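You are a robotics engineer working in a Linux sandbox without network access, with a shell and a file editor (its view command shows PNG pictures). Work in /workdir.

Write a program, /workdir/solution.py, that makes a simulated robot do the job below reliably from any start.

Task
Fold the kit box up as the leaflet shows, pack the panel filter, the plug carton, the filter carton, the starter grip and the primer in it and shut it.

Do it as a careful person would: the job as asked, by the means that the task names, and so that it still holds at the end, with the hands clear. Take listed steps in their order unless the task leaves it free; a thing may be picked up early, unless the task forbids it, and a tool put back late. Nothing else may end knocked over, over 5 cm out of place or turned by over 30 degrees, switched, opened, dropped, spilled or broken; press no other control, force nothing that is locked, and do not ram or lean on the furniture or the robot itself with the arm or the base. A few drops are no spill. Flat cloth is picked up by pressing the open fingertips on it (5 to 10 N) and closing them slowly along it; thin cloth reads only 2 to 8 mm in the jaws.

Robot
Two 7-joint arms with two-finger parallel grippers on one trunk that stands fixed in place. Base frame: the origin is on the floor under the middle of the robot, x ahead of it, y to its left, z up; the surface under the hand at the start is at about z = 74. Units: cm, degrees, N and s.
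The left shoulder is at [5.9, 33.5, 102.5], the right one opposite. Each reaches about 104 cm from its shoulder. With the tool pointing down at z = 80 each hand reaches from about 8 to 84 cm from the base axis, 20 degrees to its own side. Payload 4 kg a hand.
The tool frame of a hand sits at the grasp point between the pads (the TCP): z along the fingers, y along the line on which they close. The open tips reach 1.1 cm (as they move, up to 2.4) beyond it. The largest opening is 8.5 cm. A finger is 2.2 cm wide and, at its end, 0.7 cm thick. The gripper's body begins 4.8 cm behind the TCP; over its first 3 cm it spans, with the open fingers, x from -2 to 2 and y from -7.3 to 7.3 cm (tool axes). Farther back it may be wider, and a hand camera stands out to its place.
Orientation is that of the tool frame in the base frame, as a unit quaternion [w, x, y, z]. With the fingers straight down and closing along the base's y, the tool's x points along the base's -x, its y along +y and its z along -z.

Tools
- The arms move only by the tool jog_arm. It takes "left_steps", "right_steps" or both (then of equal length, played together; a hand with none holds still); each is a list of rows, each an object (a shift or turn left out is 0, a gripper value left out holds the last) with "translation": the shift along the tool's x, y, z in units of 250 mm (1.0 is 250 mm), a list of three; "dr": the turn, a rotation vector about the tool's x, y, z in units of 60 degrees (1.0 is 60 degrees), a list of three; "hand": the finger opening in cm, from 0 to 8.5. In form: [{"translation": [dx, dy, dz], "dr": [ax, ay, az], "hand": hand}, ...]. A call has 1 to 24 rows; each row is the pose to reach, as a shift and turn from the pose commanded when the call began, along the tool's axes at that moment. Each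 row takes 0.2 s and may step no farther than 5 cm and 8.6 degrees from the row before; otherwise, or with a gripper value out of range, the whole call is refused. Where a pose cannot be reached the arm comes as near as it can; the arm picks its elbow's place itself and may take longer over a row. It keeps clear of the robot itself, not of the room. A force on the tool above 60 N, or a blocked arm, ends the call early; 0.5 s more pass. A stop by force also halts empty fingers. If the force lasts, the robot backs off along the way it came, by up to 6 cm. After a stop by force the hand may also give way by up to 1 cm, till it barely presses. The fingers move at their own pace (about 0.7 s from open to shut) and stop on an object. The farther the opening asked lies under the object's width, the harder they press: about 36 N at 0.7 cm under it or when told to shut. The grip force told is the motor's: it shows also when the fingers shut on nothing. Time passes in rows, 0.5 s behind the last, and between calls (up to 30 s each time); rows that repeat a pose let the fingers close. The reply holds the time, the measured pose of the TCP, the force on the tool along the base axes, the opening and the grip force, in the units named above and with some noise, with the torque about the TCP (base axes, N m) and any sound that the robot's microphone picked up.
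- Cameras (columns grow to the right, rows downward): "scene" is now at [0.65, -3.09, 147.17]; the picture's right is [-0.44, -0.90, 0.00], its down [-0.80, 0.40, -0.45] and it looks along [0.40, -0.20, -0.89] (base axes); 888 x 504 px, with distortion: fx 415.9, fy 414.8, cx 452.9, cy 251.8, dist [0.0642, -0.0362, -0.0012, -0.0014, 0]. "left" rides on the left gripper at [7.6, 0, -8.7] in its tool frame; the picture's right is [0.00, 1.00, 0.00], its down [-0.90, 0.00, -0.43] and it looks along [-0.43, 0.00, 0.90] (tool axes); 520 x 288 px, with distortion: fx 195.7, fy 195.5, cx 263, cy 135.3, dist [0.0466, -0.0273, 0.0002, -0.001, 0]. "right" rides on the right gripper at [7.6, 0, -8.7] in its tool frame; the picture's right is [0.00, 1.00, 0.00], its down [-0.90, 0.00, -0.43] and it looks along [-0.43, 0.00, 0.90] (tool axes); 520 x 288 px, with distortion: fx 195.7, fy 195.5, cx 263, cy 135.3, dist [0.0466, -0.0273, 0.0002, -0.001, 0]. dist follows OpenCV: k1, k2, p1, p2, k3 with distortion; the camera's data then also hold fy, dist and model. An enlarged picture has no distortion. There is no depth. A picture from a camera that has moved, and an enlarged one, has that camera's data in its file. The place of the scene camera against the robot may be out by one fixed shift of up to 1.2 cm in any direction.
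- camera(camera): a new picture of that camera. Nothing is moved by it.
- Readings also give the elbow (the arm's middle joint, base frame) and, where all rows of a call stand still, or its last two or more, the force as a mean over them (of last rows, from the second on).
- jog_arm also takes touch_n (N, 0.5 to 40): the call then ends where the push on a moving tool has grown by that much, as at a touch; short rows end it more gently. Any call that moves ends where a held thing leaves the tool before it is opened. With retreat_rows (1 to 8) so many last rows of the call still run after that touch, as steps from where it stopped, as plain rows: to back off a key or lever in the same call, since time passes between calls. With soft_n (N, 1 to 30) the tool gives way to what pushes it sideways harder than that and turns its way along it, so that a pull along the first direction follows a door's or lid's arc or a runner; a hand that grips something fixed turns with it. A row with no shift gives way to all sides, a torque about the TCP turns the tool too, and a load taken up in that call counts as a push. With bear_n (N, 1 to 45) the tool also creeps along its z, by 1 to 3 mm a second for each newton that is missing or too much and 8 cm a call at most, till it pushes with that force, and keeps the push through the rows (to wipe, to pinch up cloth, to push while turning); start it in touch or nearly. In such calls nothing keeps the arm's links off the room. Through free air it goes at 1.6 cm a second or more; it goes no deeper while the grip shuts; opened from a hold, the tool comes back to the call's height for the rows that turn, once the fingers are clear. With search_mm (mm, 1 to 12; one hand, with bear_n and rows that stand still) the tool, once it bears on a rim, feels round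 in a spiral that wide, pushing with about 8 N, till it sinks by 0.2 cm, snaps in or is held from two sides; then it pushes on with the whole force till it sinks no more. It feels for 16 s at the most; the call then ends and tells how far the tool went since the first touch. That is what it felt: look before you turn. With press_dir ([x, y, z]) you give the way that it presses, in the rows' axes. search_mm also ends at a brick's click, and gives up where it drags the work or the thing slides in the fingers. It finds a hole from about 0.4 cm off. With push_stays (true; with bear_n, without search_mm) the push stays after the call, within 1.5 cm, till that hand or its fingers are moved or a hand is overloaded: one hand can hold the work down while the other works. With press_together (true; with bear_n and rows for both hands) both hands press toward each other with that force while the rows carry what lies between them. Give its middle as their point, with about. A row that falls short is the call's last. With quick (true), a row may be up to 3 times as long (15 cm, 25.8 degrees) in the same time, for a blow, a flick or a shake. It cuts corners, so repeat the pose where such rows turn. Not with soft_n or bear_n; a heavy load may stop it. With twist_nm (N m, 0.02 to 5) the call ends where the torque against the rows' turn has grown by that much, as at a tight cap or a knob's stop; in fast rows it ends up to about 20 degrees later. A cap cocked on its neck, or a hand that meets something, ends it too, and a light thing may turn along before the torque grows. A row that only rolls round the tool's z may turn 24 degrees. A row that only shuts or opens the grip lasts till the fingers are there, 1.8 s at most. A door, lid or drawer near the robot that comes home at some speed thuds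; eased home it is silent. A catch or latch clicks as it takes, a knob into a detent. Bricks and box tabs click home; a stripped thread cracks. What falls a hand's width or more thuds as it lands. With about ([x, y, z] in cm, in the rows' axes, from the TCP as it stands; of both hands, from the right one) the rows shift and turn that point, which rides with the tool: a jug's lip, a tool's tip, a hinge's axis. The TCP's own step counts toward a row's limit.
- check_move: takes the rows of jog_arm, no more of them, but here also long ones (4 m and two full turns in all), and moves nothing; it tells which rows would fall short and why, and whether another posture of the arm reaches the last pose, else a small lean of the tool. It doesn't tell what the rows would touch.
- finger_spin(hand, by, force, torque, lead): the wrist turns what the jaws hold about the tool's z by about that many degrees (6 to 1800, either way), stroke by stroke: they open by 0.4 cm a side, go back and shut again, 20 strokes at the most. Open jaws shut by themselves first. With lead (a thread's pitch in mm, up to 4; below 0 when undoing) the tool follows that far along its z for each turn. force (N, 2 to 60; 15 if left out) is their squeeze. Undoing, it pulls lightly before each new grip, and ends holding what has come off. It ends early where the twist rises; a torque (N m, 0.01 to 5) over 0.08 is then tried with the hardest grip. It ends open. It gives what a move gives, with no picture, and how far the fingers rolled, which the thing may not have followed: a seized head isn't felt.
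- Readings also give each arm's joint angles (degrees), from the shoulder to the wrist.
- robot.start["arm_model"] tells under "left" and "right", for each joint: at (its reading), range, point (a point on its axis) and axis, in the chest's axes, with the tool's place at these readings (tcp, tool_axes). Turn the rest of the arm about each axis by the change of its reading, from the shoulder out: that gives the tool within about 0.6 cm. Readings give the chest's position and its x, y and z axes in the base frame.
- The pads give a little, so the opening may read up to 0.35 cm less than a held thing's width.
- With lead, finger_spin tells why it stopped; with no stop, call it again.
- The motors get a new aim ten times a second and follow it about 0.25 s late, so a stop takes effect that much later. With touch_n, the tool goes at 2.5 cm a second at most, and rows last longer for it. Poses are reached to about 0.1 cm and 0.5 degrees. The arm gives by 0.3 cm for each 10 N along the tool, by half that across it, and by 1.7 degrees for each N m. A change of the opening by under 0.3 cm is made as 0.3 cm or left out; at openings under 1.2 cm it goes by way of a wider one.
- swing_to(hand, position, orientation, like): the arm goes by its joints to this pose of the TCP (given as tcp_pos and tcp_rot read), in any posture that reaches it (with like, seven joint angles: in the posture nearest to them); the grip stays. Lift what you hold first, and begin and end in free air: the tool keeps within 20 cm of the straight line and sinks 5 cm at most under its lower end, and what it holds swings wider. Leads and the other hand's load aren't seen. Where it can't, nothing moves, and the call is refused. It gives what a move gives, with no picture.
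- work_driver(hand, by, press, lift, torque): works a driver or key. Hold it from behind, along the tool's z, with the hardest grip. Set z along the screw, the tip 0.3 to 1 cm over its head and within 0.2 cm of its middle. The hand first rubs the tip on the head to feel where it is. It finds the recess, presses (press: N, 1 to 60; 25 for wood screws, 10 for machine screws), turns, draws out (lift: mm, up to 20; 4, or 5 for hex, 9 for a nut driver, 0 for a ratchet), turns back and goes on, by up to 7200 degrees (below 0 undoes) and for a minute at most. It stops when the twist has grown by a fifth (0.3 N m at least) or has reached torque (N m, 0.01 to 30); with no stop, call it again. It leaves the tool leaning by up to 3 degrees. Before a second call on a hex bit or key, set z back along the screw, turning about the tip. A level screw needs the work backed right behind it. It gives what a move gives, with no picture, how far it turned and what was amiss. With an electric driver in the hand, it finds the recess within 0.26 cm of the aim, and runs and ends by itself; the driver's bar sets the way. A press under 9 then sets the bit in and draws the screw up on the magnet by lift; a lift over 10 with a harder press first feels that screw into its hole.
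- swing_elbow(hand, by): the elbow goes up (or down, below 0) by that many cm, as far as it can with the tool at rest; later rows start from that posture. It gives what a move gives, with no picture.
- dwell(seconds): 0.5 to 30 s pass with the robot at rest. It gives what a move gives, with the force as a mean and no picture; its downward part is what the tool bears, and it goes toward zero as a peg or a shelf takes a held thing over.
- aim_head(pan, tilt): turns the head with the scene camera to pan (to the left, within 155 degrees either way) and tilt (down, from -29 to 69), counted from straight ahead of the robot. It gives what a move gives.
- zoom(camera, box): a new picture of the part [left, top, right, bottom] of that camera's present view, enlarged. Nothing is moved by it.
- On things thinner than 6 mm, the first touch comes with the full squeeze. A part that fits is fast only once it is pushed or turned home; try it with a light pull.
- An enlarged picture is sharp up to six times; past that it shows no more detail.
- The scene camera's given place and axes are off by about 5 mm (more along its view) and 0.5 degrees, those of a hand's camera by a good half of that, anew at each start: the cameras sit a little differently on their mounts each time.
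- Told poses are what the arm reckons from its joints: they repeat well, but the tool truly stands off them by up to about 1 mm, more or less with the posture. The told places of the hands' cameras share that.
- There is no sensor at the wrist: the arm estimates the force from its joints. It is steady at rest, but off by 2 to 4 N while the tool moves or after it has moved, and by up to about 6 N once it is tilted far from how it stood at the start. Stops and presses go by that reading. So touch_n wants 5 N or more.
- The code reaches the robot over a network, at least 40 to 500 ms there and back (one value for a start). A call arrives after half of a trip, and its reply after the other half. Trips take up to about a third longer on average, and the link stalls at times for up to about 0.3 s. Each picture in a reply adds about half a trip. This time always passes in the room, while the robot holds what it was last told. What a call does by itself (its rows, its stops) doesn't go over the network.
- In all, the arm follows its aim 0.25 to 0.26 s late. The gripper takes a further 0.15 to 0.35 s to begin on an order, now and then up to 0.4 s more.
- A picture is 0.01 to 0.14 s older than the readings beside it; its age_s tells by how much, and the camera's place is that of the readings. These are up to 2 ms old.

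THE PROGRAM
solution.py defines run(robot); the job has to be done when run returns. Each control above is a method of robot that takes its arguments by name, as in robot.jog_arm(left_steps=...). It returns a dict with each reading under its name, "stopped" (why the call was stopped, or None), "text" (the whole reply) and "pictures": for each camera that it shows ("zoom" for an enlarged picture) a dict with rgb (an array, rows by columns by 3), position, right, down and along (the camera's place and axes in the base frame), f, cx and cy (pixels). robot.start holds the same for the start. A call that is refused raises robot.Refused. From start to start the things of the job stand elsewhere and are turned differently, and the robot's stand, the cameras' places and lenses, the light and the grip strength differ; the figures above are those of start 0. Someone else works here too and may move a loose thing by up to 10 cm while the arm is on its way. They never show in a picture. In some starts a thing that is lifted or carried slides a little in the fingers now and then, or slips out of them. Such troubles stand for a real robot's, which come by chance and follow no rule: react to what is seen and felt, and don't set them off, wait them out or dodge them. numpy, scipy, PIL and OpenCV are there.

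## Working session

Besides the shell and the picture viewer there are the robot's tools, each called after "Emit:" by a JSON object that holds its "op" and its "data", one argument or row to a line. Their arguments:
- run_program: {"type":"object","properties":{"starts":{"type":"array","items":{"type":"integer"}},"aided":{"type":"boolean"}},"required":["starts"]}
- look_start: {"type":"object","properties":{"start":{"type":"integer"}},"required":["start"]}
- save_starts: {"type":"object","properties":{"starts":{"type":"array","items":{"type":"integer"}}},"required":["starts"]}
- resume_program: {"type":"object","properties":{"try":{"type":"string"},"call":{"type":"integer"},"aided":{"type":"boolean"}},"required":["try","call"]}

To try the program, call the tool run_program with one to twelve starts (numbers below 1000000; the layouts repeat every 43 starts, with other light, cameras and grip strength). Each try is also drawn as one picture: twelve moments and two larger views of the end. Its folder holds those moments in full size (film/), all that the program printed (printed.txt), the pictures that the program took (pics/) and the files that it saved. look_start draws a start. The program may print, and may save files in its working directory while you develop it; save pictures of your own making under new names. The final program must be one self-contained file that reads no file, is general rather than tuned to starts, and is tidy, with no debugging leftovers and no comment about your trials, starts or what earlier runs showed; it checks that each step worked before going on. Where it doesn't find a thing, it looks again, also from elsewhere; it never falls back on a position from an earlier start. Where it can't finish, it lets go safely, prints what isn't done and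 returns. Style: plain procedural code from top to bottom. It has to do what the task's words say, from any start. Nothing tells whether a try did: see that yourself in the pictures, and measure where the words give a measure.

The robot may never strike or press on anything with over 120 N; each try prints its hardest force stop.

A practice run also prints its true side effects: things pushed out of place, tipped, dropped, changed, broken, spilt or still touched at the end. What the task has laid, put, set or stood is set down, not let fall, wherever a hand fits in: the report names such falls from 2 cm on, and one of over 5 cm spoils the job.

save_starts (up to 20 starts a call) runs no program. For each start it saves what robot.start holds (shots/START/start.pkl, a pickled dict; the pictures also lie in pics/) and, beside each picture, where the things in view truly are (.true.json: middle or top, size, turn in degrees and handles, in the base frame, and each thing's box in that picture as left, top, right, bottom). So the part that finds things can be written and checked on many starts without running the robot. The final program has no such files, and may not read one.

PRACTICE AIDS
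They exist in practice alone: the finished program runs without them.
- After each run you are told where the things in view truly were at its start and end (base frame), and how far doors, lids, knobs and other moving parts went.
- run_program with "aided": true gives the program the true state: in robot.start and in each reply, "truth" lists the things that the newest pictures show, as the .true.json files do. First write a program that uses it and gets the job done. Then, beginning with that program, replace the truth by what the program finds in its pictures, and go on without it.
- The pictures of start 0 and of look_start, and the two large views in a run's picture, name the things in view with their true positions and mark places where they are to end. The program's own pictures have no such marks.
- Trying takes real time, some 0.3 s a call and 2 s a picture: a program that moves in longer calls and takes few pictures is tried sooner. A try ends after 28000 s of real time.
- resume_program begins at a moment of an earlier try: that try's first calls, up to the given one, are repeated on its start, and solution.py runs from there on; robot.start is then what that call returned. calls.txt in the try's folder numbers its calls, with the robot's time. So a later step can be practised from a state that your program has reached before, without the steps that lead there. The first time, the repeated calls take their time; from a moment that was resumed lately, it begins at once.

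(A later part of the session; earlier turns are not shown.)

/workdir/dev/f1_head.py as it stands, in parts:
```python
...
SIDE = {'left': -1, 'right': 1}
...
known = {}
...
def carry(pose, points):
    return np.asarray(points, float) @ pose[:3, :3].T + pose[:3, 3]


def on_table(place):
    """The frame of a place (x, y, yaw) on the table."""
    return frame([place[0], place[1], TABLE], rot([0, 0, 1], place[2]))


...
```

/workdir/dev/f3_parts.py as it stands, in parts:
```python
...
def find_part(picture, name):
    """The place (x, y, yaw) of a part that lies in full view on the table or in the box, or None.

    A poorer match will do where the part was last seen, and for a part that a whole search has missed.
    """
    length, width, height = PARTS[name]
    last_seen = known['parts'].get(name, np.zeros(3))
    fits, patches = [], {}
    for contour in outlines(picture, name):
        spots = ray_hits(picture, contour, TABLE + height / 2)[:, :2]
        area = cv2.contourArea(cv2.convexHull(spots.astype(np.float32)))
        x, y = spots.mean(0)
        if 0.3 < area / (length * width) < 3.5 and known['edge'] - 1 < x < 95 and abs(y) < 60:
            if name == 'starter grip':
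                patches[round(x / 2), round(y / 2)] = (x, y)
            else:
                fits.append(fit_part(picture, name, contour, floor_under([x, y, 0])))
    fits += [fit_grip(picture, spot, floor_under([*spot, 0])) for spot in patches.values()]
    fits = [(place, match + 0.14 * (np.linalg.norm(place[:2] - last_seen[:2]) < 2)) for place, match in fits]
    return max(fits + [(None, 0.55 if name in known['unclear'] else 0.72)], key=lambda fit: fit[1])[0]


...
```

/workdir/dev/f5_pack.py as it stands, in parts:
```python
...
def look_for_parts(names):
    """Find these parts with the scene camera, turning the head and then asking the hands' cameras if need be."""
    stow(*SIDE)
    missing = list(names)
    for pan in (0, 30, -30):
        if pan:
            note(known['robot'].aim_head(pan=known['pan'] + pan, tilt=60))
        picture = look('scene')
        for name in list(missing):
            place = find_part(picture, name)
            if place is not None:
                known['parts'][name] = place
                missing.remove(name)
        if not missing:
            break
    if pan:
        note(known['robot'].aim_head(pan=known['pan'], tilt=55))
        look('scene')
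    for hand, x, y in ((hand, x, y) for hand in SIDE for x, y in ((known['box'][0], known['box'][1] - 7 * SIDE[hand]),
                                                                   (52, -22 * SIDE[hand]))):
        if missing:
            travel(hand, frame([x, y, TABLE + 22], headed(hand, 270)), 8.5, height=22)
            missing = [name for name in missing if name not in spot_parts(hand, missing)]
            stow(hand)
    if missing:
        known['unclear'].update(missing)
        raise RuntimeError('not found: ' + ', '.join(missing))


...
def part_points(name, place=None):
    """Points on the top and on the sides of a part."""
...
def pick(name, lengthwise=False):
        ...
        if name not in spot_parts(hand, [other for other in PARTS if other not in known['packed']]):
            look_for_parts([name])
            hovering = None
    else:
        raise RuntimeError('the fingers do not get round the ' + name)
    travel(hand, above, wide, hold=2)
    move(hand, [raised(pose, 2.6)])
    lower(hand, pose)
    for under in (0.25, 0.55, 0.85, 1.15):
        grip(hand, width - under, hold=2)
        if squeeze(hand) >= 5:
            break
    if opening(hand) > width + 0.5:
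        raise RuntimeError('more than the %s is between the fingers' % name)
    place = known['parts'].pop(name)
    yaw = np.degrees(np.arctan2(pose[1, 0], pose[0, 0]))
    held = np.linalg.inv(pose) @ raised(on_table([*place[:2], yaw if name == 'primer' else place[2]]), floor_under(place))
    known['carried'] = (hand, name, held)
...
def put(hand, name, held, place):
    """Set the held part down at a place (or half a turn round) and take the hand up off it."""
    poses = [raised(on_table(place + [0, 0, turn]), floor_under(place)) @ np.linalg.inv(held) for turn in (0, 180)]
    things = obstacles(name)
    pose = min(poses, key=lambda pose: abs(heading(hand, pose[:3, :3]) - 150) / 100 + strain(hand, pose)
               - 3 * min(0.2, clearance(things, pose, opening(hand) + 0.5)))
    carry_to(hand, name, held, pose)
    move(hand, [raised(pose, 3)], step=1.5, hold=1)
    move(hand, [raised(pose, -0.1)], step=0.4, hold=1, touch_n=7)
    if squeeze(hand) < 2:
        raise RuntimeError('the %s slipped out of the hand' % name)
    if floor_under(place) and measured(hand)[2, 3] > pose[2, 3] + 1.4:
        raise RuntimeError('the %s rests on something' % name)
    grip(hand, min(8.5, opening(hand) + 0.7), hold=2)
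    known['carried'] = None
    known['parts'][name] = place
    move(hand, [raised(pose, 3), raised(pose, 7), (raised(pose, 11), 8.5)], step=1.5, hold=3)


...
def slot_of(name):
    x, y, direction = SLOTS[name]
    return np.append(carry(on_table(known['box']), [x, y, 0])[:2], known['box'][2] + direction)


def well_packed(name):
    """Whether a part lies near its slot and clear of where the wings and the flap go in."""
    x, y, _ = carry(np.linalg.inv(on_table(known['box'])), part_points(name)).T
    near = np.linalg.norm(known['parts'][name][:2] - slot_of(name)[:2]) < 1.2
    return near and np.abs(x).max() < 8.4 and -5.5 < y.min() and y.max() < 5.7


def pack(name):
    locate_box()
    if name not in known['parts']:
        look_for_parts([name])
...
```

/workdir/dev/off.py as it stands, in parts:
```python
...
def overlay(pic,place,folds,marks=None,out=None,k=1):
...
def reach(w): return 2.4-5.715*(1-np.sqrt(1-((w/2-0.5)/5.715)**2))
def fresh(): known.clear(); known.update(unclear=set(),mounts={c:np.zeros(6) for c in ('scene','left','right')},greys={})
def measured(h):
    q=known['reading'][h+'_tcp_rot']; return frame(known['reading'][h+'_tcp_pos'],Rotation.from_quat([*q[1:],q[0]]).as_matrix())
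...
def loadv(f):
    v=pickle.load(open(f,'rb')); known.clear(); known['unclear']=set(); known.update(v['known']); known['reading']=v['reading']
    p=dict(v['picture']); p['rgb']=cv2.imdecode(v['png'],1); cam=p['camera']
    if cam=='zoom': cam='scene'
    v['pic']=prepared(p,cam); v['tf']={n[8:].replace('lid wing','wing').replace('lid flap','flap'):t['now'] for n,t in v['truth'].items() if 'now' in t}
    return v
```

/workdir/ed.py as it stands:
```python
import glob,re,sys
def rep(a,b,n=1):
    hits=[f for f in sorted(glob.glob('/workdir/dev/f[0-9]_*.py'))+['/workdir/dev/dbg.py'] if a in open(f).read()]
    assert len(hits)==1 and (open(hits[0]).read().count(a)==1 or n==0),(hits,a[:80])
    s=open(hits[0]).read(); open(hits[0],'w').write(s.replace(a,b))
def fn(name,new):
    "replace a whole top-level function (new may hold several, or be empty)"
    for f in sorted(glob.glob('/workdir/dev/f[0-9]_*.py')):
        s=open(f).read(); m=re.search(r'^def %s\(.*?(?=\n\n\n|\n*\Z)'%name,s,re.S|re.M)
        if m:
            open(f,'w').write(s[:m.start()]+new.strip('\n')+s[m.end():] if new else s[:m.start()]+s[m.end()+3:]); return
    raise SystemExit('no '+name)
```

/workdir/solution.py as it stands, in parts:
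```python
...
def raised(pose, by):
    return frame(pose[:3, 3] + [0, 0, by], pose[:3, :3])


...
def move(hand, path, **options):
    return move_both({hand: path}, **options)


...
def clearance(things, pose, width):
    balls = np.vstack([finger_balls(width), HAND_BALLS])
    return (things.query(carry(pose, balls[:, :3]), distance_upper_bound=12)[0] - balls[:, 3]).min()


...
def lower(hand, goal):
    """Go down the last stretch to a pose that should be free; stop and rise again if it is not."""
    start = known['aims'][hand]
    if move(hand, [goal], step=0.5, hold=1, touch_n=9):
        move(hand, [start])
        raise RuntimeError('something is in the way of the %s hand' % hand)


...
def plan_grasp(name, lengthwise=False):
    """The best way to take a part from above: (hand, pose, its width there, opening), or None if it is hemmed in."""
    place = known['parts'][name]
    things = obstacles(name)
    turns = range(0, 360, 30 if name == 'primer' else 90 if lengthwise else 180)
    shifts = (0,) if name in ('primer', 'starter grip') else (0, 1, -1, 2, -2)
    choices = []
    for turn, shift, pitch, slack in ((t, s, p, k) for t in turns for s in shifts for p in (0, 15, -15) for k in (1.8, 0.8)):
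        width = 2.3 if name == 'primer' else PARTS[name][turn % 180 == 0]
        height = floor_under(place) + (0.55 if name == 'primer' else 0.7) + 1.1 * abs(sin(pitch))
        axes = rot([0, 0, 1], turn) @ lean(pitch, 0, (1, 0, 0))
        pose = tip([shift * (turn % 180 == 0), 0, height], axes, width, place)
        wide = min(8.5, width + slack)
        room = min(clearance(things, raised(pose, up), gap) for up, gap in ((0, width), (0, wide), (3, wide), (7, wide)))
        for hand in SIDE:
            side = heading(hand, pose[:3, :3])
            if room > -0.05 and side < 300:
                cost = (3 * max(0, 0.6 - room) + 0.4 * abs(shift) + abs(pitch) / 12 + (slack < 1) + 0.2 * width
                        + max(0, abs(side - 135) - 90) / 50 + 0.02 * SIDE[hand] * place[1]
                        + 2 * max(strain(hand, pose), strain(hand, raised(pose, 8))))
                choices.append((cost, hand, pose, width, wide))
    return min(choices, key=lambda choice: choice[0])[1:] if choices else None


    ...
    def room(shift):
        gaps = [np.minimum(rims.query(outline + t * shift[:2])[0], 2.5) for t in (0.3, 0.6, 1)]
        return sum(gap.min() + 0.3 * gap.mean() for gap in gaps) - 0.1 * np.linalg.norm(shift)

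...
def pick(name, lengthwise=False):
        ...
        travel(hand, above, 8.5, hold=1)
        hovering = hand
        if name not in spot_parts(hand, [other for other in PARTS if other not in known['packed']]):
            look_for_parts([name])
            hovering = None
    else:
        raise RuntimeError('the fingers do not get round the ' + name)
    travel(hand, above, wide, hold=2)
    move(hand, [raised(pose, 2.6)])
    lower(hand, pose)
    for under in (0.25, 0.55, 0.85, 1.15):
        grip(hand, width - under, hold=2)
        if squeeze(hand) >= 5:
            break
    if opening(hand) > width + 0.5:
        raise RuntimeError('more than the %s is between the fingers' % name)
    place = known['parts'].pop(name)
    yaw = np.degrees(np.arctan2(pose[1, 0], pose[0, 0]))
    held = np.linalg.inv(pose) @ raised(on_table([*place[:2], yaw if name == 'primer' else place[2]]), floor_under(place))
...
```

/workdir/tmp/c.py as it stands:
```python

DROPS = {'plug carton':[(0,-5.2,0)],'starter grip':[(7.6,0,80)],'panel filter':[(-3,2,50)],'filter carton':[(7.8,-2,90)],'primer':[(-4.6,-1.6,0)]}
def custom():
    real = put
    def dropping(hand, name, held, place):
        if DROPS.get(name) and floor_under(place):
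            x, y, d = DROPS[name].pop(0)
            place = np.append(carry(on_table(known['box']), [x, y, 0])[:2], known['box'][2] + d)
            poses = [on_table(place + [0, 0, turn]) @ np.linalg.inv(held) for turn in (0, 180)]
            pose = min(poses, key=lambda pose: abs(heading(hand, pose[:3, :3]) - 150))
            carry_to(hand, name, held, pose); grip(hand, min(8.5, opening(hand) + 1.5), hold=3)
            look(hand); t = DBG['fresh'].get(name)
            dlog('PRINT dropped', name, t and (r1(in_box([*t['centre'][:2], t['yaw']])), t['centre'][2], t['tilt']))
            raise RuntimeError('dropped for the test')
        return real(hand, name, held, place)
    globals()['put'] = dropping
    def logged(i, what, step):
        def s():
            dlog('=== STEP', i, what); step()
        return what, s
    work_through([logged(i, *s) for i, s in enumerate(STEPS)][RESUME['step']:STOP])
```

Emit:
{"op": "resume_program", "data": {
  "try": "runs/064_start47",
  "call": 267,
  "aided": true
}}

```text
start 47: the program ran to its end; ended at 1038 s after 217 calls; force stops 0; side effects: none; picture: runs/068_start47/film.png
truly, at the start (base frame, cm): kit box middle [42.8, 16.9, 74.1], turned -103.0 degrees; panel filter middle [47.4, 37.4, 75.0], turned -94.0 degrees; kit box inside top [42.9, 16.9, 74.3], turned -103.0 degrees; plug carton middle [35.9, 37.9, 75.1], turned 20.0 degrees; filter carton middle [32.8, -19.3, 75.1], turned 25.0 degrees; starter grip middle [47.7, -16.7, 74.9], turned -161.0 degrees; primer middle [76.7, 19.6, 75.1], turned 24.0 degrees; kit box right back ear middle [49.3, 2.9, 74.1], turned to 0.0 degrees (shut 90.0, open 0.0); kit box right side middle [40.0, 5.1, 74.1], turned to 0.0 degrees (shut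 90.0, open 0.0); kit box right lid wing middle [58.7, 1.8, 74.1], turned to 0.0 degrees (shut 90.0, open 0.0); kit box left side middle [45.6, 28.7, 74.1], turned to 0.0 degrees (shut 90.0, open 0.0); kit box right front ear middle [30.5, 7.4, 74.1], turned to -0.0 degrees (shut 90.0, open 0.0); kit box left front ear middle [36.1, 30.9, 74.1], turned to -0.0 degrees (shut 90.0, open 0.0); kit box back wall middle [52.1, 14.7, 74.1], turned to -0.0 degrees (shut 90.0, open 0.0); kit box left back ear middle [54.9, 26.5, 74.1], turned to 0.0 degrees (shut 90.0, open 0.0); kit box lid middle [61.0, 12.6, 74.1], turned to -0.0 degrees (shut 90.0, open 0.0)
truly, at the end (base frame, cm): kit box middle [43.5, 9.7, 74.1], turned -84.0 degrees; panel filter middle [47.4, 37.4, 75.0], turned -94.0 degrees; kit box inside top [43.7, 9.7, 74.3], turned -84.0 degrees; plug carton middle [46.8, 13.9, 75.4], turned -84.0 degrees; filter carton middle [32.8, -19.3, 75.1], turned 25.0 degrees; starter grip middle [43.2, 4.3, 75.9], turned -168.0 degrees; kit box left side middle [42.6, 19.3, 76.6], turned to 88.5 degrees (shut 90.0, open 0.0); kit box left lid wing middle [58.4, 20.4, 82.4], turned to 90.8 degrees (shut 90.0, open 0.0); kit box left back ear middle [49.9, 17.3, 76.7], turned to 83.4 degrees (shut 90.0, open 0.0)
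truly, parts that move: kit box right back ear turns from 90 (shut) to 0 (open) degrees: 0 at the start, 0 to 83.8 on the way, 83.4 at the end; kit box right side turns from 90 (shut) to 0 (open) degrees: 0 at the start, 0 to 88.6 on the way, 88.6 at the end; kit box right lid wing turns from 90 (shut) to 0 (open) degrees: 0 at the start, 0 to 90.9 on the way, 90.9 at the end; kit box left side turns from 90 (shut) to 0 (open) degrees: 0 at the start, 0 to 88.5 on the way, 88.5 at the end; kit box right front ear turns from 90 (shut) to 0 (open) degrees: -0 at the start, -0 to 89.6 on the way, 89.6 at the end; kit box left front ear turns from 90 (shut) to 0 (open) degrees: -0 at the start, -0 to 89.7 on the way, 89.7 at the end; kit box back wall turns from 90 (shut) to 0 (open) degrees: -0 at the start, -0 to 36.1 on the way, 34.5 at the end; kit box left back ear turns from 90 (shut) to 0 (open) degrees: 0 at the start, 0 to 83.7 on the way, 83.4 at the end
299 Trouble on the way to pack the plug carton: dropped for the test.
359 Trouble on the way to pack the starter grip: dropped for the test.
394 Trouble on the way to pack the starter grip: the starter grip is not in the hand.
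429 Trouble on the way to pack the starter grip: the starter grip is not in the hand.
455 Trouble on the way to pack the starter grip: the starter grip is not in the hand.
481 Trouble on the way to pack the starter grip: the starter grip is not in the hand.
484 Not done: pack the starter grip; pack the panel filter; pack the filter carton; pack the primer; shut the lid.
484 end t=1038
```

```bash
cd /workdir && ./lg 068 | grep -v "LOC\|force on the tool changed" | cut -c1-130
```

```text
267 === STEP 6 set the tray down
273 ANG back wall 32 true None scene:[32]
276 PART primer missed in scene
278 PART primer missed in scene
280 PART primer missed in scene
286 PLACE [43.8, 9.7, -84.4] -> [43.8, 9.7, -84.4] [] edge 23.25
286 === STEP 7 pack the plug carton
287 GRASP plug carton ('left', [36, 37.9, 77.1], 199, [0, 0, -1], 2.2, 4)
289 GRASP plug carton ('left', [35.7, 37.8, 77.1], 200, [0, 0, -1], 2.2, 4)
295 HELD plug carton True [0.3, -0, -0] 0
299 PRINT dropped plug carton ([0.2, -5.1, 0.4], 75.4, 0)
299 PRINT Trouble on the way to pack the plug carton: dropped for the test.
301 === STEP 7 pack the plug carton
304 PART plug carton missed in scene
306 PART plug carton missed in scene
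308 PART plug carton missed in scene
313 PART plug carton left err 0.30 1 tilt 0
314 GRASP plug carton None
314 GRASP plug carton ('left', [38.8, 8.8, 76.4], 187, [-0.26, -0.03, -0.97], 8, 8.5)
314 GRASP plug carton ('left', [38.8, 8.8, 76.4], 187, [-0.26, -0.03, -0.97], 8, 8.5)
316 PART plug carton left err 0.32 -0.5 tilt 0
316 GRASP plug carton ('left', [38.7, 8.9, 76.4], 186, [-0.26, -0.02, -0.97], 8, 8.5)
322 HELD plug carton True [0.1, 0, 0] 0
329 GRASP plug carton ('left', [37.8, 27.9, 77.1], 97, [0, 0, -1], 2.2, 4)
331 GRASP plug carton ('left', [38, 28, 77.1], 97, [0, 0, -1], 2.2, 4)
337 HELD plug carton True [0, 0, 0] 0
345 PACKED plug carton True [-4, 3.7, 180]
345 === STEP 8 pack the starter grip
346 GRASP starter grip ('right', [47.7, -16.7, 77], 160, [0, 0, -1], 3.2, 5)
348 GRASP starter grip ('right', [47.7, -16.8, 77], 160, [0, 0, -1], 3.2, 5)
355 HELD starter grip True [0, -0, 0.1] 0
359 PRINT dropped starter grip ([6.4, 2.2, -83.4], 76.1, 90)
359 PRINT Trouble on the way to pack the starter grip: dropped for the test.
362 === STEP 8 pack the starter grip
365 PART starter grip missed in scene
367 PART starter grip missed in scene
369 PART starter grip missed in scene
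374 PART starter grip left err 0.79 20 tilt 90
375 GRASP starter grip None
375 GRASP starter grip None
375 DRAG starter grip [7.1, 2, 296.6] -> [3.7, -0.8, 296.6]
383 GRASP starter grip ('left', [43.1, 5.4, 77.3], 192, [0, 0, -1], 3.2, 5)
385 PART starter grip left err 1.17 1 tilt 90
385 GRASP starter grip ('left', [41.9, 6.1, 77.3], 192, [0, 0, -1], 3.2, 5)
394 HELD starter grip False [0.9, 0, 2.2] 90
394 PRINT Trouble on the way to pack the starter grip: the starter grip is not in the hand.
397 === STEP 8 pack the starter grip
400 PART starter grip missed in scene
402 PART starter grip missed in scene
404 PART starter grip missed in scene
414 PART starter grip missed under hand
417 PART starter grip right err 0.92 0 tilt 90
418 GRASP starter grip ('left', [42.4, 7, 77.3], 192, [0, 0, -1], 3.2, 5)
420 PART starter grip left err 1.25 0 tilt 90
420 GRASP starter grip ('left', [42.2, 5.2, 77.3], 192, [0, 0, -1], 3.2, 5)
429 HELD starter grip False [0.9, -0.1, 2.2] 90
429 PRINT Trouble on the way to pack the starter grip: the starter grip is not in the hand.
432 === STEP 8 pack the starter grip
435 PART starter grip missed in scene
437 PART starter grip missed in scene
439 PART starter grip missed in scene
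443 PART starter grip left err 0.44 0 tilt 90
444 GRASP starter grip ('left', [42.7, 5.2, 77.3], 192, [0, 0, -1], 3.2, 5)
446 PART starter grip left err 1.15 0 tilt 90
446 GRASP starter grip ('left', [42.2, 4.6, 77.3], 192, [0, 0, -1], 3.2, 5)
455 HELD starter grip False [0.9, -0.1, 2.2] 90
455 PRINT Trouble on the way to pack the starter grip: the starter grip is not in the hand.
458 === STEP 8 pack the starter grip
461 PART starter grip missed in scene
463 PART starter grip missed in scene
465 PART starter grip missed in scene
469 PART starter grip left err 0.51 0 tilt 90
470 GRASP starter grip ('left', [42.9, 4.4, 77.3], 192, [0, 0, -1], 3.2, 5)
472 PART starter grip left err 1.16 0 tilt 90
472 GRASP starter grip ('left', [42.4, 4, 77.3], 192, [0, 0, -1], 3.2, 5)
481 HELD starter grip False [0.9, -0.1, 2.2] 90
481 PRINT Trouble on the way to pack the starter grip: the starter grip is not in the hand.
484 PRINT Not done: pack the starter grip; pack the panel filter; pack the filter carton; pack the primer; shut the lid.
484 PRINT end t=1038
```

```bash
cd /workdir && python3 - <<'E'
from ed import *
rep("    for under in (0.25, 0.55, 0.85, 1.15):\n","    for under in np.arange(0.25, min(width - 1, 3), 0.3):\n")
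rep("        known['unclear'].update(missing)\n","        known['lost'].update({name: known['parts'].get(name, known['box']) for name in missing})\n")
rep("unclear=set()","lost={}")
rep('''    fits = [(place, match + 0.14 * (np.linalg.norm(place[:2] - last_seen[:2]) < 2)) for place, match in fits]
    return max(fits + [(None, 0.55 if name in known['unclear'] else 0.72)], key=lambda fit: fit[1])[0]''',
'''    likely = [(known[kind][name][:2], radius) for kind, radius in (('parts', 2), ('lost', 15)) if name in known[kind]]
    fits = [(place, match + 0.15 * any(np.linalg.norm(place[:2] - spot) < radius for spot, radius in likely))
            for place, match in fits]
    return max(fits + [(None, 0.72)], key=lambda fit: fit[1])[0]''')
rep("    last_seen = known['parts'].get(name, np.zeros(3))\n","")
rep("A poorer match will do where the part was last seen, and for a part that a whole search has missed.","A poorer match will do where the part was last seen, and round the spot where it got lost.")
rep('''        known['carried'] = None
    for hand in SIDE:''','''        else:
            known['lost'][name] = measured(hand)[:3, 3]
        known['carried'] = None
    for hand in SIDE:''')
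fn('well_packed','''
def well_packed(name):
    """Whether a part lies near its slot and clear of where the wings and the flap go in.

    One that has fallen may lie on its side, and is then seen less exactly.
    """
    x, y, _ = carry(np.linalg.inv(on_table(known['box'])), part_points(name)).T
    off = np.linalg.norm(known['parts'][name][:2] - slot_of(name)[:2])
    return max(off - 1.2, np.abs(x).max() - 8.4, -5.5 - y.min(), y.max() - 5.7) < 0.6 * (name in known['lost'])
''')
E
sed -i "s/unclear=set()/lost={}/; s/known\['unclear'\]=set()/known['lost']={}/" dev/off.py
./mk from=064_start47:267:6 with=tmp/c.py
```

```text
(no output)
```

Emit:
{"op": "resume_program", "data": {
  "try": "runs/064_start47",
  "call": 267,
  "aided": true
}}

```text
start 47: the program ran to its end; ended at 1137 s after 268 calls; force stops 0; side effects: kit fuel was dropped, not set down; filter carton was let fall 6 cm into its place; picture: runs/069_start47/film.png
truly, at the start (base frame, cm): kit box middle [42.8, 16.9, 74.1], turned -103.0 degrees; panel filter middle [47.4, 37.4, 75.0], turned -94.0 degrees; kit box inside top [42.9, 16.9, 74.3], turned -103.0 degrees; plug carton middle [35.9, 37.9, 75.1], turned 20.0 degrees; filter carton middle [32.8, -19.3, 75.1], turned 25.0 degrees; starter grip middle [47.7, -16.7, 74.9], turned -161.0 degrees; primer middle [76.7, 19.6, 75.1], turned 24.0 degrees; kit box right back ear middle [49.3, 2.9, 74.1], turned to 0.0 degrees (shut 90.0, open 0.0); kit box right side middle [40.0, 5.1, 74.1], turned to 0.0 degrees (shut 90.0, open 0.0); kit box right lid wing middle [58.7, 1.8, 74.1], turned to 0.0 degrees (shut 90.0, open 0.0); kit box left side middle [45.6, 28.7, 74.1], turned to 0.0 degrees (shut 90.0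, open 0.0); kit box right front ear middle [30.5, 7.4, 74.1], turned to -0.0 degrees (shut 90.0, open 0.0); kit box left front ear middle [36.1, 30.9, 74.1], turned to -0.0 degrees (shut 90.0, open 0.0); kit box back wall middle [52.1, 14.7, 74.1], turned to -0.0 degrees (shut 90.0, open 0.0); kit box left back ear middle [54.9, 26.5, 74.1], turned to 0.0 degrees (shut 90.0, open 0.0); kit box lid middle [61.0, 12.6, 74.1], turned to -0.0 degrees (shut 90.0, open 0.0)
truly, at the end (base frame, cm): kit box middle [43.3, 6.3, 74.1], turned -80.0 degrees; panel filter middle [41.0, 10.6, 75.3], turned 9.0 degrees; kit box inside top [43.4, 6.3, 74.3], turned -80.0 degrees; plug carton middle [46.2, 10.8, 75.4], turned -80.0 degrees; filter carton middle [42.3, 0.1, 75.4], turned 9.0 degrees; starter grip middle [47.1, 2.9, 76.1], turned -80.0 degrees; kit box left lid wing middle [57.3, 18.1, 82.4], turned to 90.7 degrees (shut 90.0, open 0.0); kit box left side middle [41.6, 15.8, 76.6], turned to 88.5 degrees (shut 90.0, open 0.0); kit box left back ear middle [49.1, 14.4, 76.7], turned to 83.4 degrees (shut 90.0, open 0.0)
truly, parts that move: kit box right back ear turns from 90 (shut) to 0 (open) degrees: 0 at the start, 0 to 87.7 on the way, 87 at the end; kit box right side turns from 90 (shut) to 0 (open) degrees: 0 at the start, 0 to 91.5 on the way, 91 at the end; kit box right lid wing turns from 90 (shut) to 0 (open) degrees: 0 at the start, 0 to 90.9 on the way, 90.8 at the end; kit box left side turns from 90 (shut) to 0 (open) degrees: 0 at the start, 0 to 88.5 on the way, 88.5 at the end; kit box right front ear turns from 90 (shut) to 0 (open) degrees: -0 at the start, -0 to 89.7 on the way, 89.6 at the end; kit box left front ear turns from 90 (shut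) to 0 (open) degrees: -0 at the start, -0 to 89.7 on the way, 89.7 at the end; kit box back wall turns from 90 (shut) to 0 (open) degrees: -0 at the start, -0 to 36.1 on the way, 34.5 at the end; kit box left back ear turns from 90 (shut) to 0 (open) degrees: 0 at the start, 0 to 83.7 on the way, 83.4 at the end
299 Trouble on the way to pack the plug carton: dropped for the test.
359 Trouble on the way to pack the starter grip: dropped for the test.
429 Trouble on the way to pack the panel filter: dropped for the test.
474 Trouble on the way to pack the filter carton: dropped for the test.
502 Trouble on the way to pack the filter carton: something is in the way of the left hand.
512 Trouble on the way to pack the filter carton: something is in the way of the left hand.
522 Trouble on the way to pack the filter carton: something is in the way of the left hand.
532 Trouble on the way to pack the filter carton: something is in the way of the left hand.
535 Not done: pack the filter carton; pack the primer; shut the lid.
535 end t=1136
```

```bash
cd /workdir && ./lg 069 | grep -v "LOC\|force on the tool changed" | awk '$1>355' | cut -c1-130
```

```text
359 PRINT dropped starter grip ([6, 2.2, -91], 76.1, 90)
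359 PRINT Trouble on the way to pack the starter grip: dropped for the test.
363 === STEP 8 pack the starter grip
366 PART starter grip missed in scene
368 PART starter grip missed in scene
370 PART starter grip missed in scene
374 PART starter grip left err 0.75 23 tilt 90
375 GRASP starter grip None
375 GRASP starter grip ('left', [46.2, 3.5, 76.8], 118, [0.12, -0.23, -0.97], 6.8, 8.5)
375 GRASP starter grip ('left', [46.2, 3.5, 76.8], 118, [0.12, -0.23, -0.97], 6.8, 8.5)
377 PART starter grip left err 0.35 -9 tilt 90
377 GRASP starter grip ('left', [46.3, 3.6, 77.3], 176, [0, 0, -1], 3.2, 4)
387 HELD starter grip True [0.2, 0, -0.9] 90
393 PART starter grip left err 0.70 0 tilt 90
394 GRASP starter grip ('right', [46.5, -10.7, 77], 152, [0, 0, -1], 3.2, 5)
396 PART starter grip right err 0.68 0 tilt 90
396 GRASP starter grip ('right', [46.5, -10.7, 77], 152, [0, 0, -1], 3.2, 5)
407 HELD starter grip True [0.2, -0, -0.8] 90
414 PART starter grip right err 0.86 0 tilt 90
415 PACKED starter grip True [4.6, 3.9, 179.8]
415 === STEP 9 pack the panel filter
416 GRASP panel filter ('left', [47.5, 37.4, 76.8], 86, [0, 0, -1], 4.8, 6.6)
418 GRASP panel filter ('left', [47.4, 37.4, 76.8], 86, [0, 0, -1], 4.8, 6.6)
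425 HELD panel filter True [-0, -0, 0] 0
429 PRINT dropped panel filter ([-3.1, 0.8, 45.7], 76.9, 23)
429 PRINT Trouble on the way to pack the panel filter: dropped for the test.
432 === STEP 9 pack the panel filter
435 PART panel filter scene err 1.06 4.5 tilt 23
435 GRASP panel filter None
435 GRASP panel filter None
435 DRAG panel filter [-3.1, 1.9, 230.2] -> [-1.3, -2.2, 230.2]
443 GRASP panel filter ('left', [41.6, 11.6, 77.1], 148, [0, 0, -1], 4.8, 6.6)
445 GRASP panel filter ('left', [41.5, 11.5, 77.1], 148, [0, 0, -1], 4.8, 6.6)
452 HELD panel filter True [0.2, 0, 0.1] 0
460 PACKED panel filter True [-4.6, -1.7, 89.1]
460 === STEP 10 pack the filter carton
461 GRASP filter carton ('right', [32.7, -19.5, 77], 156, [0, 0, -1], 3, 4.8)
463 GRASP filter carton ('right', [32.8, -19.4, 77], 156, [0, 0, -1], 3, 4.8)
470 HELD filter carton True [0, -0.1, -0.1] 0
474 PRINT dropped filter carton ([7.9, -1.9, 89.8], 75.4, 0)
474 PRINT Trouble on the way to pack the filter carton: dropped for the test.
477 === STEP 10 pack the filter carton
480 PART filter carton scene err 0.67 0.2 tilt 0
480 GRASP filter carton None
480 GRASP filter carton None
480 DRAG filter carton [8, -1.2, 90] -> [5.2, -2.4, 90]
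488 GRASP filter carton None
488 GRASP filter carton None
488 DRAG filter carton [6.8, -2.3, 89.1] -> [5.4, -1.8, 89.1]
496 GRASP filter carton ('left', [42.1, 3.8, 77.3], 184, [0, 0, -1], 3, 4.8)
498 PART filter carton left err 0.40 -0.5 tilt 0
498 GRASP filter carton ('left', [40.6, 3.6, 77.3], 185, [0, 0, -1], 3, 4.8)
502 PRINT Trouble on the way to pack the filter carton: something is in the way of the left hand.
505 === STEP 10 pack the filter carton
506 GRASP filter carton ('left', [41.6, 3.7, 77.3], 185, [0, 0, -1], 3, 4.8)
508 PART filter carton left err 0.32 -0.7 tilt 0
508 GRASP filter carton ('left', [40.7, 3.2, 77.3], 185, [0, 0, -1], 3, 4.8)
512 PRINT Trouble on the way to pack the filter carton: something is in the way of the left hand.
515 === STEP 10 pack the filter carton
516 GRASP filter carton ('left', [41.7, 3.3, 77.3], 185, [0, 0, -1], 3, 4.8)
518 PART filter carton left err 0.35 -0.4 tilt 0
518 GRASP filter carton ('left', [41.8, 2.3, 77.3], 187, [0, 0, -1], 3, 4.8)
522 PRINT Trouble on the way to pack the filter carton: something is in the way of the left hand.
525 === STEP 10 pack the filter carton
526 GRASP filter carton ('left', [41.8, 2.3, 77.3], 187, [0, 0, -1], 3, 4.8)
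528 PART filter carton left err 0.35 -0.6 tilt 0
528 GRASP filter carton ('left', [41.9, 1.1, 77.3], 188, [0, 0, -1], 3, 4.8)
532 PRINT Trouble on the way to pack the filter carton: something is in the way of the left hand.
535 PRINT Not done: pack the filter carton; pack the primer; shut the lid.
535 PRINT end t=1136
```

```bash
cd /workdir && ./lg 069 477 512 | cut -c1-150; f=$(ls runs/069_start47/v498*parts.pkl); python3 - <<E
exec(open('/workdir/dev/off.py').read())
ims=[]
for f in [glob.glob('runs/069_start47/v%d*parts.pkl'%k)[0] for k in (485,498)]:
    v=loadv(f); ims.append(overlay(v['pic'],known['box'],known['folds'],k=1.7))
cv2.imwrite('tmp/o.png',np.hstack(ims))
E
```

```text
477 === STEP 10 pack the filter carton
478 LOC [43.7, 9.4, -83.8] err[-0, -0.1, 0.1] yaw0.2 | ls=88 lw=91 lbe=84
479    . stow/park l[-43.7, 2.1, 20] F[-1, -0, 3] w8.53/0 r[61.7, -9.4, 18.9] F[1, 1, 0] w4.47/0
480 PART filter carton scene err 0.67 0.2 tilt 0
480 GRASP filter carton None
480 GRASP filter carton None
480 DRAG filter carton [8, -1.2, 90] -> [5.2, -2.4, 90]
481    . stow/park r[61.7, -9.4, 18.9] F[0, 1, 1] w4.47/0
482    . drag/travel l[8, -1.2, 7.5] F[0, -1, 2] w0/16
483   TXT stopped in row 15 (left hand): the force on the tool changed by as much as was asked; the commanded pose now lies on the row's line, as far 
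483    . pick/drag l[8, -1.1, 2.5] F[-0, -1, 4] w0/16
484    . pick/drag l[5.5, -2.1, 2.5] F[3, 2, 7] w0/12
485    . pick/drag l[5.3, -2.3, 13.6] F[0, -1, 2] w8.53/0
487    . stow/park l[-43.9, 2.1, 20] F[0, 0, 2] w8.53/0
488 LOC [43.3, 9.8, -84.6] err[0, -0.1, 0.1] yaw0.4 | ls=88 lw=91 lbe=84
488 GRASP filter carton None
488 GRASP filter carton None
488 DRAG filter carton [6.8, -2.3, 89.1] -> [5.4, -1.8, 89.1]
489    . stow/park r[62.4, -8.2, 18.9] F[3, 1, -1] w4.47/0
490    . drag/travel l[6.8, -2.2, 7.4] F[1, 1, 1] w0/17
491   TXT stopped in row 15 (left hand): the force on the tool changed by as much as was asked; the commanded pose now lies on the row's line, as far 
491    . pick/drag l[6.9, -2.2, 2.5] F[-0, 1, 3] w0/18
492    . pick/drag l[5.6, -1.8, 2.5] F[2, 0, 6] w0/12
493    . pick/drag l[5.4, -1.8, 13.6] F[0, 1, 1] w8.48/0
495    . stow/park l[-43.4, 1.6, 19.9] F[1, 1, 1] w8.48/0
496 LOC [43.4, 10, -84.6] err[-0, -0.1, 0.1] yaw0.4 | ls=88 lw=91 lbe=84
496 GRASP filter carton ('left', [42.1, 3.8, 77.3], 184, [0, 0, -1], 3, 4.8)
497    . pick/travel l[6.1, -1.9, 10.4] F[-0, 1, 2] w8.48/0
498 PART filter carton left err 0.40 -0.5 tilt 0
498 GRASP filter carton ('left', [40.6, 3.6, 77.3], 185, [0, 0, -1], 3, 4.8)
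499    . pick/travel l[6, -3.3, 9.2] F[-1, 1, 2] w4.81/0
500    . pack/pick l[6.2, -3.3, 4.4] F[1, -2, 13] w4.91/2
501   TXT stopped in row 3 (left hand): the force on the tool changed by as much as was asked; the commanded pose now lies on the row's line, as far a
501    . pick/lower l[6.6, -3.2, 4.3] F[-1, -0, 5] w4.97/0
502    . pick/lower l[6, -3.3, 3.8] F[-0, 0, 3] w4.81/0
502 PRINT Trouble on the way to pack the filter carton: something is in the way of the left hand.
503    . stow/park l[-43, 1.7, 19] F[1, 1, 1] w4.84/0
505    . stow/park r[62.5, -8.2, 18.9] F[-1, 1, 2] w4.47/0
505 === STEP 10 pack the filter carton
506 LOC [43.3, 9.6, -83.8] err[0, -0.1, 0.1] yaw0.2 | ls=88 lw=91 lbe=83
506 GRASP filter carton ('left', [41.6, 3.7, 77.3], 185, [0, 0, -1], 3, 4.8)
507    . pick/travel l[5.7, -2.3, 10.2] F[0, 0, 0] w8.53/0
508 PART filter carton left err 0.32 -0.7 tilt 0
508 GRASP filter carton ('left', [40.7, 3.2, 77.3], 185, [0, 0, -1], 3, 4.8)
509    . pick/travel l[6, -3.2, 9.2] F[1, 1, 1] w4.84/0
510    . pack/pick l[6.4, -3.3, 4.4] F[1, -1, 14] w4.99/3
511   TXT stopped in row 3 (left hand): the force on the tool changed by as much as was asked; the commanded pose now lies on the row's line, as far a
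511    . pick/lower l[6.4, -3.3, 4.4] F[-0, -0, 6] w4.89/0
512    . pick/lower l[6.5, -3.3, 4.4] F[1, -3, 15] w5.04/3
512 PRINT Trouble on the way to pack the filter carton: something is in the way of the left hand.Traceback (most recent call last):
  File "<stdin>", line 3, in <module>
IndexError: list index out of range
```

View /workdir/tmp/o.png

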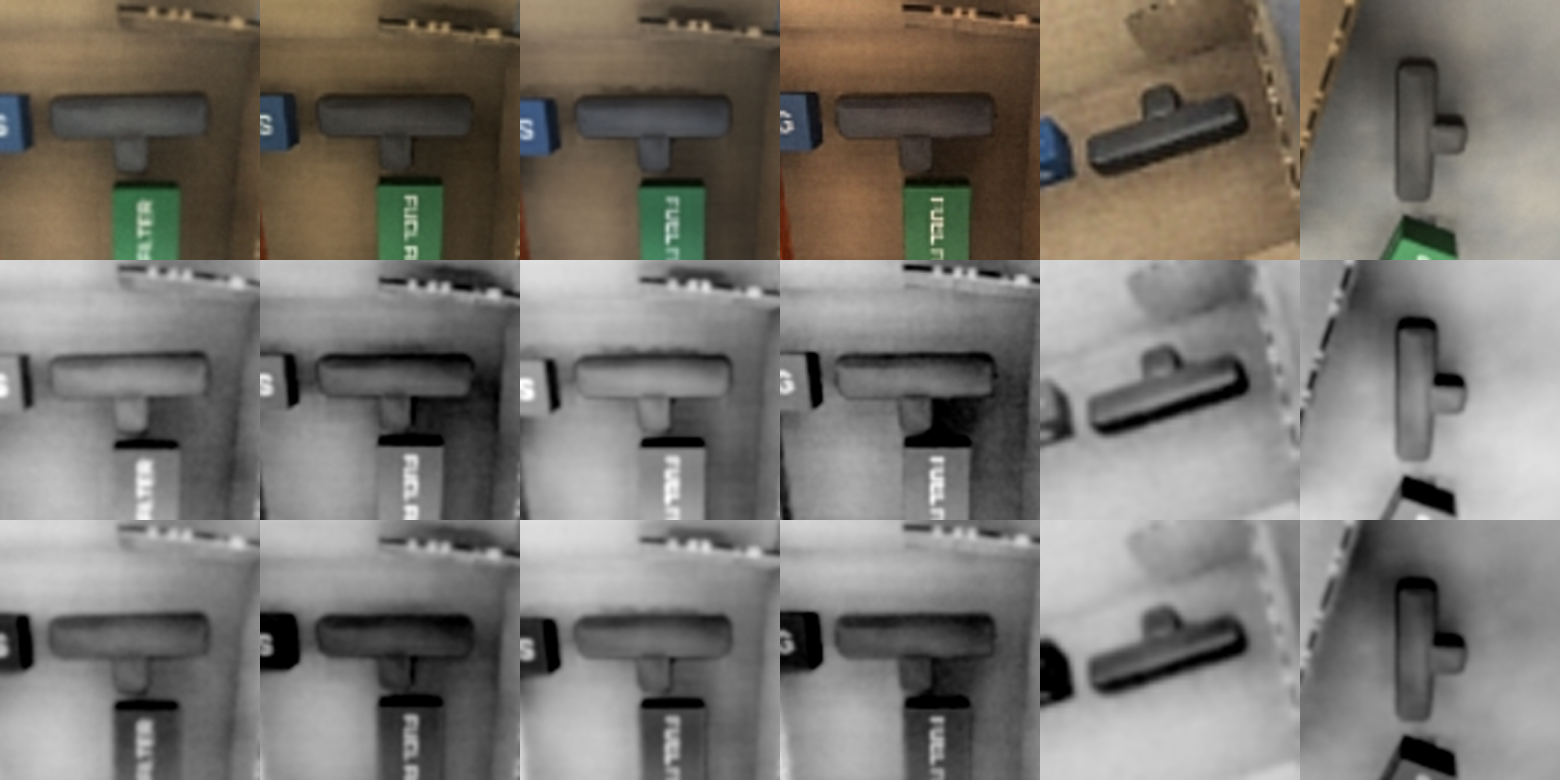

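```bash
cd /workdir && python3 - <<'E'
from ed import *
rep('''        room = min(clearance(things, raised(pose, up), gap) for up, gap in ((0, width), (0, wide), (3, wide), (7, wide)))
''','''        room = np.array([clearance(things, raised(pose, up), gap) - spare
                         for up, gap, spare in ((0, width, 0), (0, wide, 0), (3, wide, 0.3), (7, wide, 0.3))])
''')
rep('''            if room > -0.05 and side < 300:
                cost = (3 * max(0, 0.6 - room) + 0.4''','''            if room.min() > 0.25 * known['bumps'].count(name) - 0.05 and side < 300:
                cost = (2 * np.maximum(0, 0.6 - room).sum() + 0.4''')
rep('''    move(hand, [raised(pose, 2.6)])
    lower(hand, pose)
''','''    move(hand, [raised(pose, 4.8)])
    if move(hand, [pose], step=0.5, hold=1, touch_n=9):
        known['bumps'].append(name)
        raise RuntimeError('the fingers meet something beside the ' + name)
''')
rep("lost={},","lost={}, bumps=[],")
E
./mk from=069_start47:477:10 with=tmp/c.py; sed -i "s/'filter carton':\[(7.8,-2,90)\],//" solution.py
```

```text
(no output)
```

Emit:
{"op": "resume_program", "data": {
  "try": "runs/069_start47",
  "call": 477,
  "aided": true
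}}

```text
start 47: the program ran to its end; ended at 1406 s after 183 calls; force stops 0; side effects: primer was let fall 4 cm into its place; picture: runs/070_start47/film.png
truly, at the start (base frame, cm): kit box middle [42.8, 16.9, 74.1], turned -103.0 degrees; panel filter middle [47.4, 37.4, 75.0], turned -94.0 degrees; kit box inside top [42.9, 16.9, 74.3], turned -103.0 degrees; plug carton middle [35.9, 37.9, 75.1], turned 20.0 degrees; filter carton middle [32.8, -19.3, 75.1], turned 25.0 degrees; starter grip middle [47.7, -16.7, 74.9], turned -161.0 degrees; primer middle [76.7, 19.6, 75.1], turned 24.0 degrees; kit box right back ear middle [49.3, 2.9, 74.1], turned to 0.0 degrees (shut 90.0, open 0.0); kit box right side middle [40.0, 5.1, 74.1], turned to 0.0 degrees (shut 90.0, open 0.0); kit box right lid wing middle [58.7, 1.8, 74.1], turned to 0.0 degrees (shut 90.0, open 0.0); kit box left side middle [45.6, 28.7, 74.1], turned to 0.0 degrees (shut 90.0, open 0.0); kit box right front ear middle [30.5, 7.4, 74.1], turned to -0.0 degrees (shut 90.0, open 0.0); kit box left front ear middle [36.1, 30.9, 74.1], turned to -0.0 degrees (shut 90.0, open 0.0); kit box back wall middle [52.1, 14.7, 74.1], turned to -0.0 degrees (shut 90.0, open 0.0); kit box left back ear middle [54.9, 26.5, 74.1], turned to 0.0 degrees (shut 90.0, open 0.0); kit box lid middle [61.0, 12.6, 74.1], turned to -0.0 degrees (shut 90.0, open 0.0)
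truly, at the end (base frame, cm): kit box middle [42.6, 11.2, 74.1], turned -84.0 degrees; panel filter middle [41.1, 17.9, 75.3], turned 6.0 degrees; kit box inside top [42.8, 11.2, 74.3], turned -84.0 degrees; plug carton middle [47.1, 15.4, 75.4], turned -93.0 degrees; filter carton middle [41.5, 5.7, 75.4], turned 6.0 degrees; starter grip middle [46.2, 7.4, 76.1], turned -84.0 degrees; primer middle [41.0, 17.7, 77.4], turned -64.0 degrees; kit box left side middle [41.6, 20.9, 76.6], turned to 88.5 degrees (shut 90.0, open 0.0); kit box left lid wing middle [57.5, 22.0, 82.4], turned to 90.7 degrees (shut 90.0, open 0.0); kit box left back ear middle [49.0, 18.9, 76.7], turned to 83.4 degrees (shut 90.0, open 0.0)
truly, parts that move: kit box right back ear turns from 90 (shut) to 0 (open) degrees: 0 at the start, 0 to 83.8 on the way, 83.5 at the end; kit box right side turns from 90 (shut) to 0 (open) degrees: 0 at the start, 0 to 88.6 on the way, 88.5 at the end; kit box right lid wing turns from 90 (shut) to 0 (open) degrees: 0 at the start, 0 to 90.9 on the way, 90.8 at the end; kit box left side turns from 90 (shut) to 0 (open) degrees: 0 at the start, 0 to 88.5 on the way, 88.5 at the end; kit box right front ear turns from 90 (shut) to 0 (open) degrees: -0 at the start, -0 to 89.6 on the way, 89.6 at the end; kit box left front ear turns from 90 (shut) to 0 (open) degrees: -0 at the start, -0 to -0 on the way, -0 at the end; kit box back wall turns from 90 (shut) to 0 (open) degrees: -0 at the start, -0 to 36.1 on the way, 34.7 at the end; kit box left back ear turns from 90 (shut) to 0 (open) degrees: 0 at the start, 0 to 83.7 on the way, 83.4 at the end
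526 Trouble on the way to pack the primer: dropped for the test.
537 Trouble on the way to pack the primer: the fingers meet something beside the primer.
563 Trouble on the way to pack the primer: the fingers meet something beside the primer.
617 Trouble on the way to pack the primer: the fingers do not get round the primer.
658 Trouble on the way to pack the primer: the fingers do not get round the primer.
660 Not done: pack the primer; shut the lid.
660 end t=1406
```

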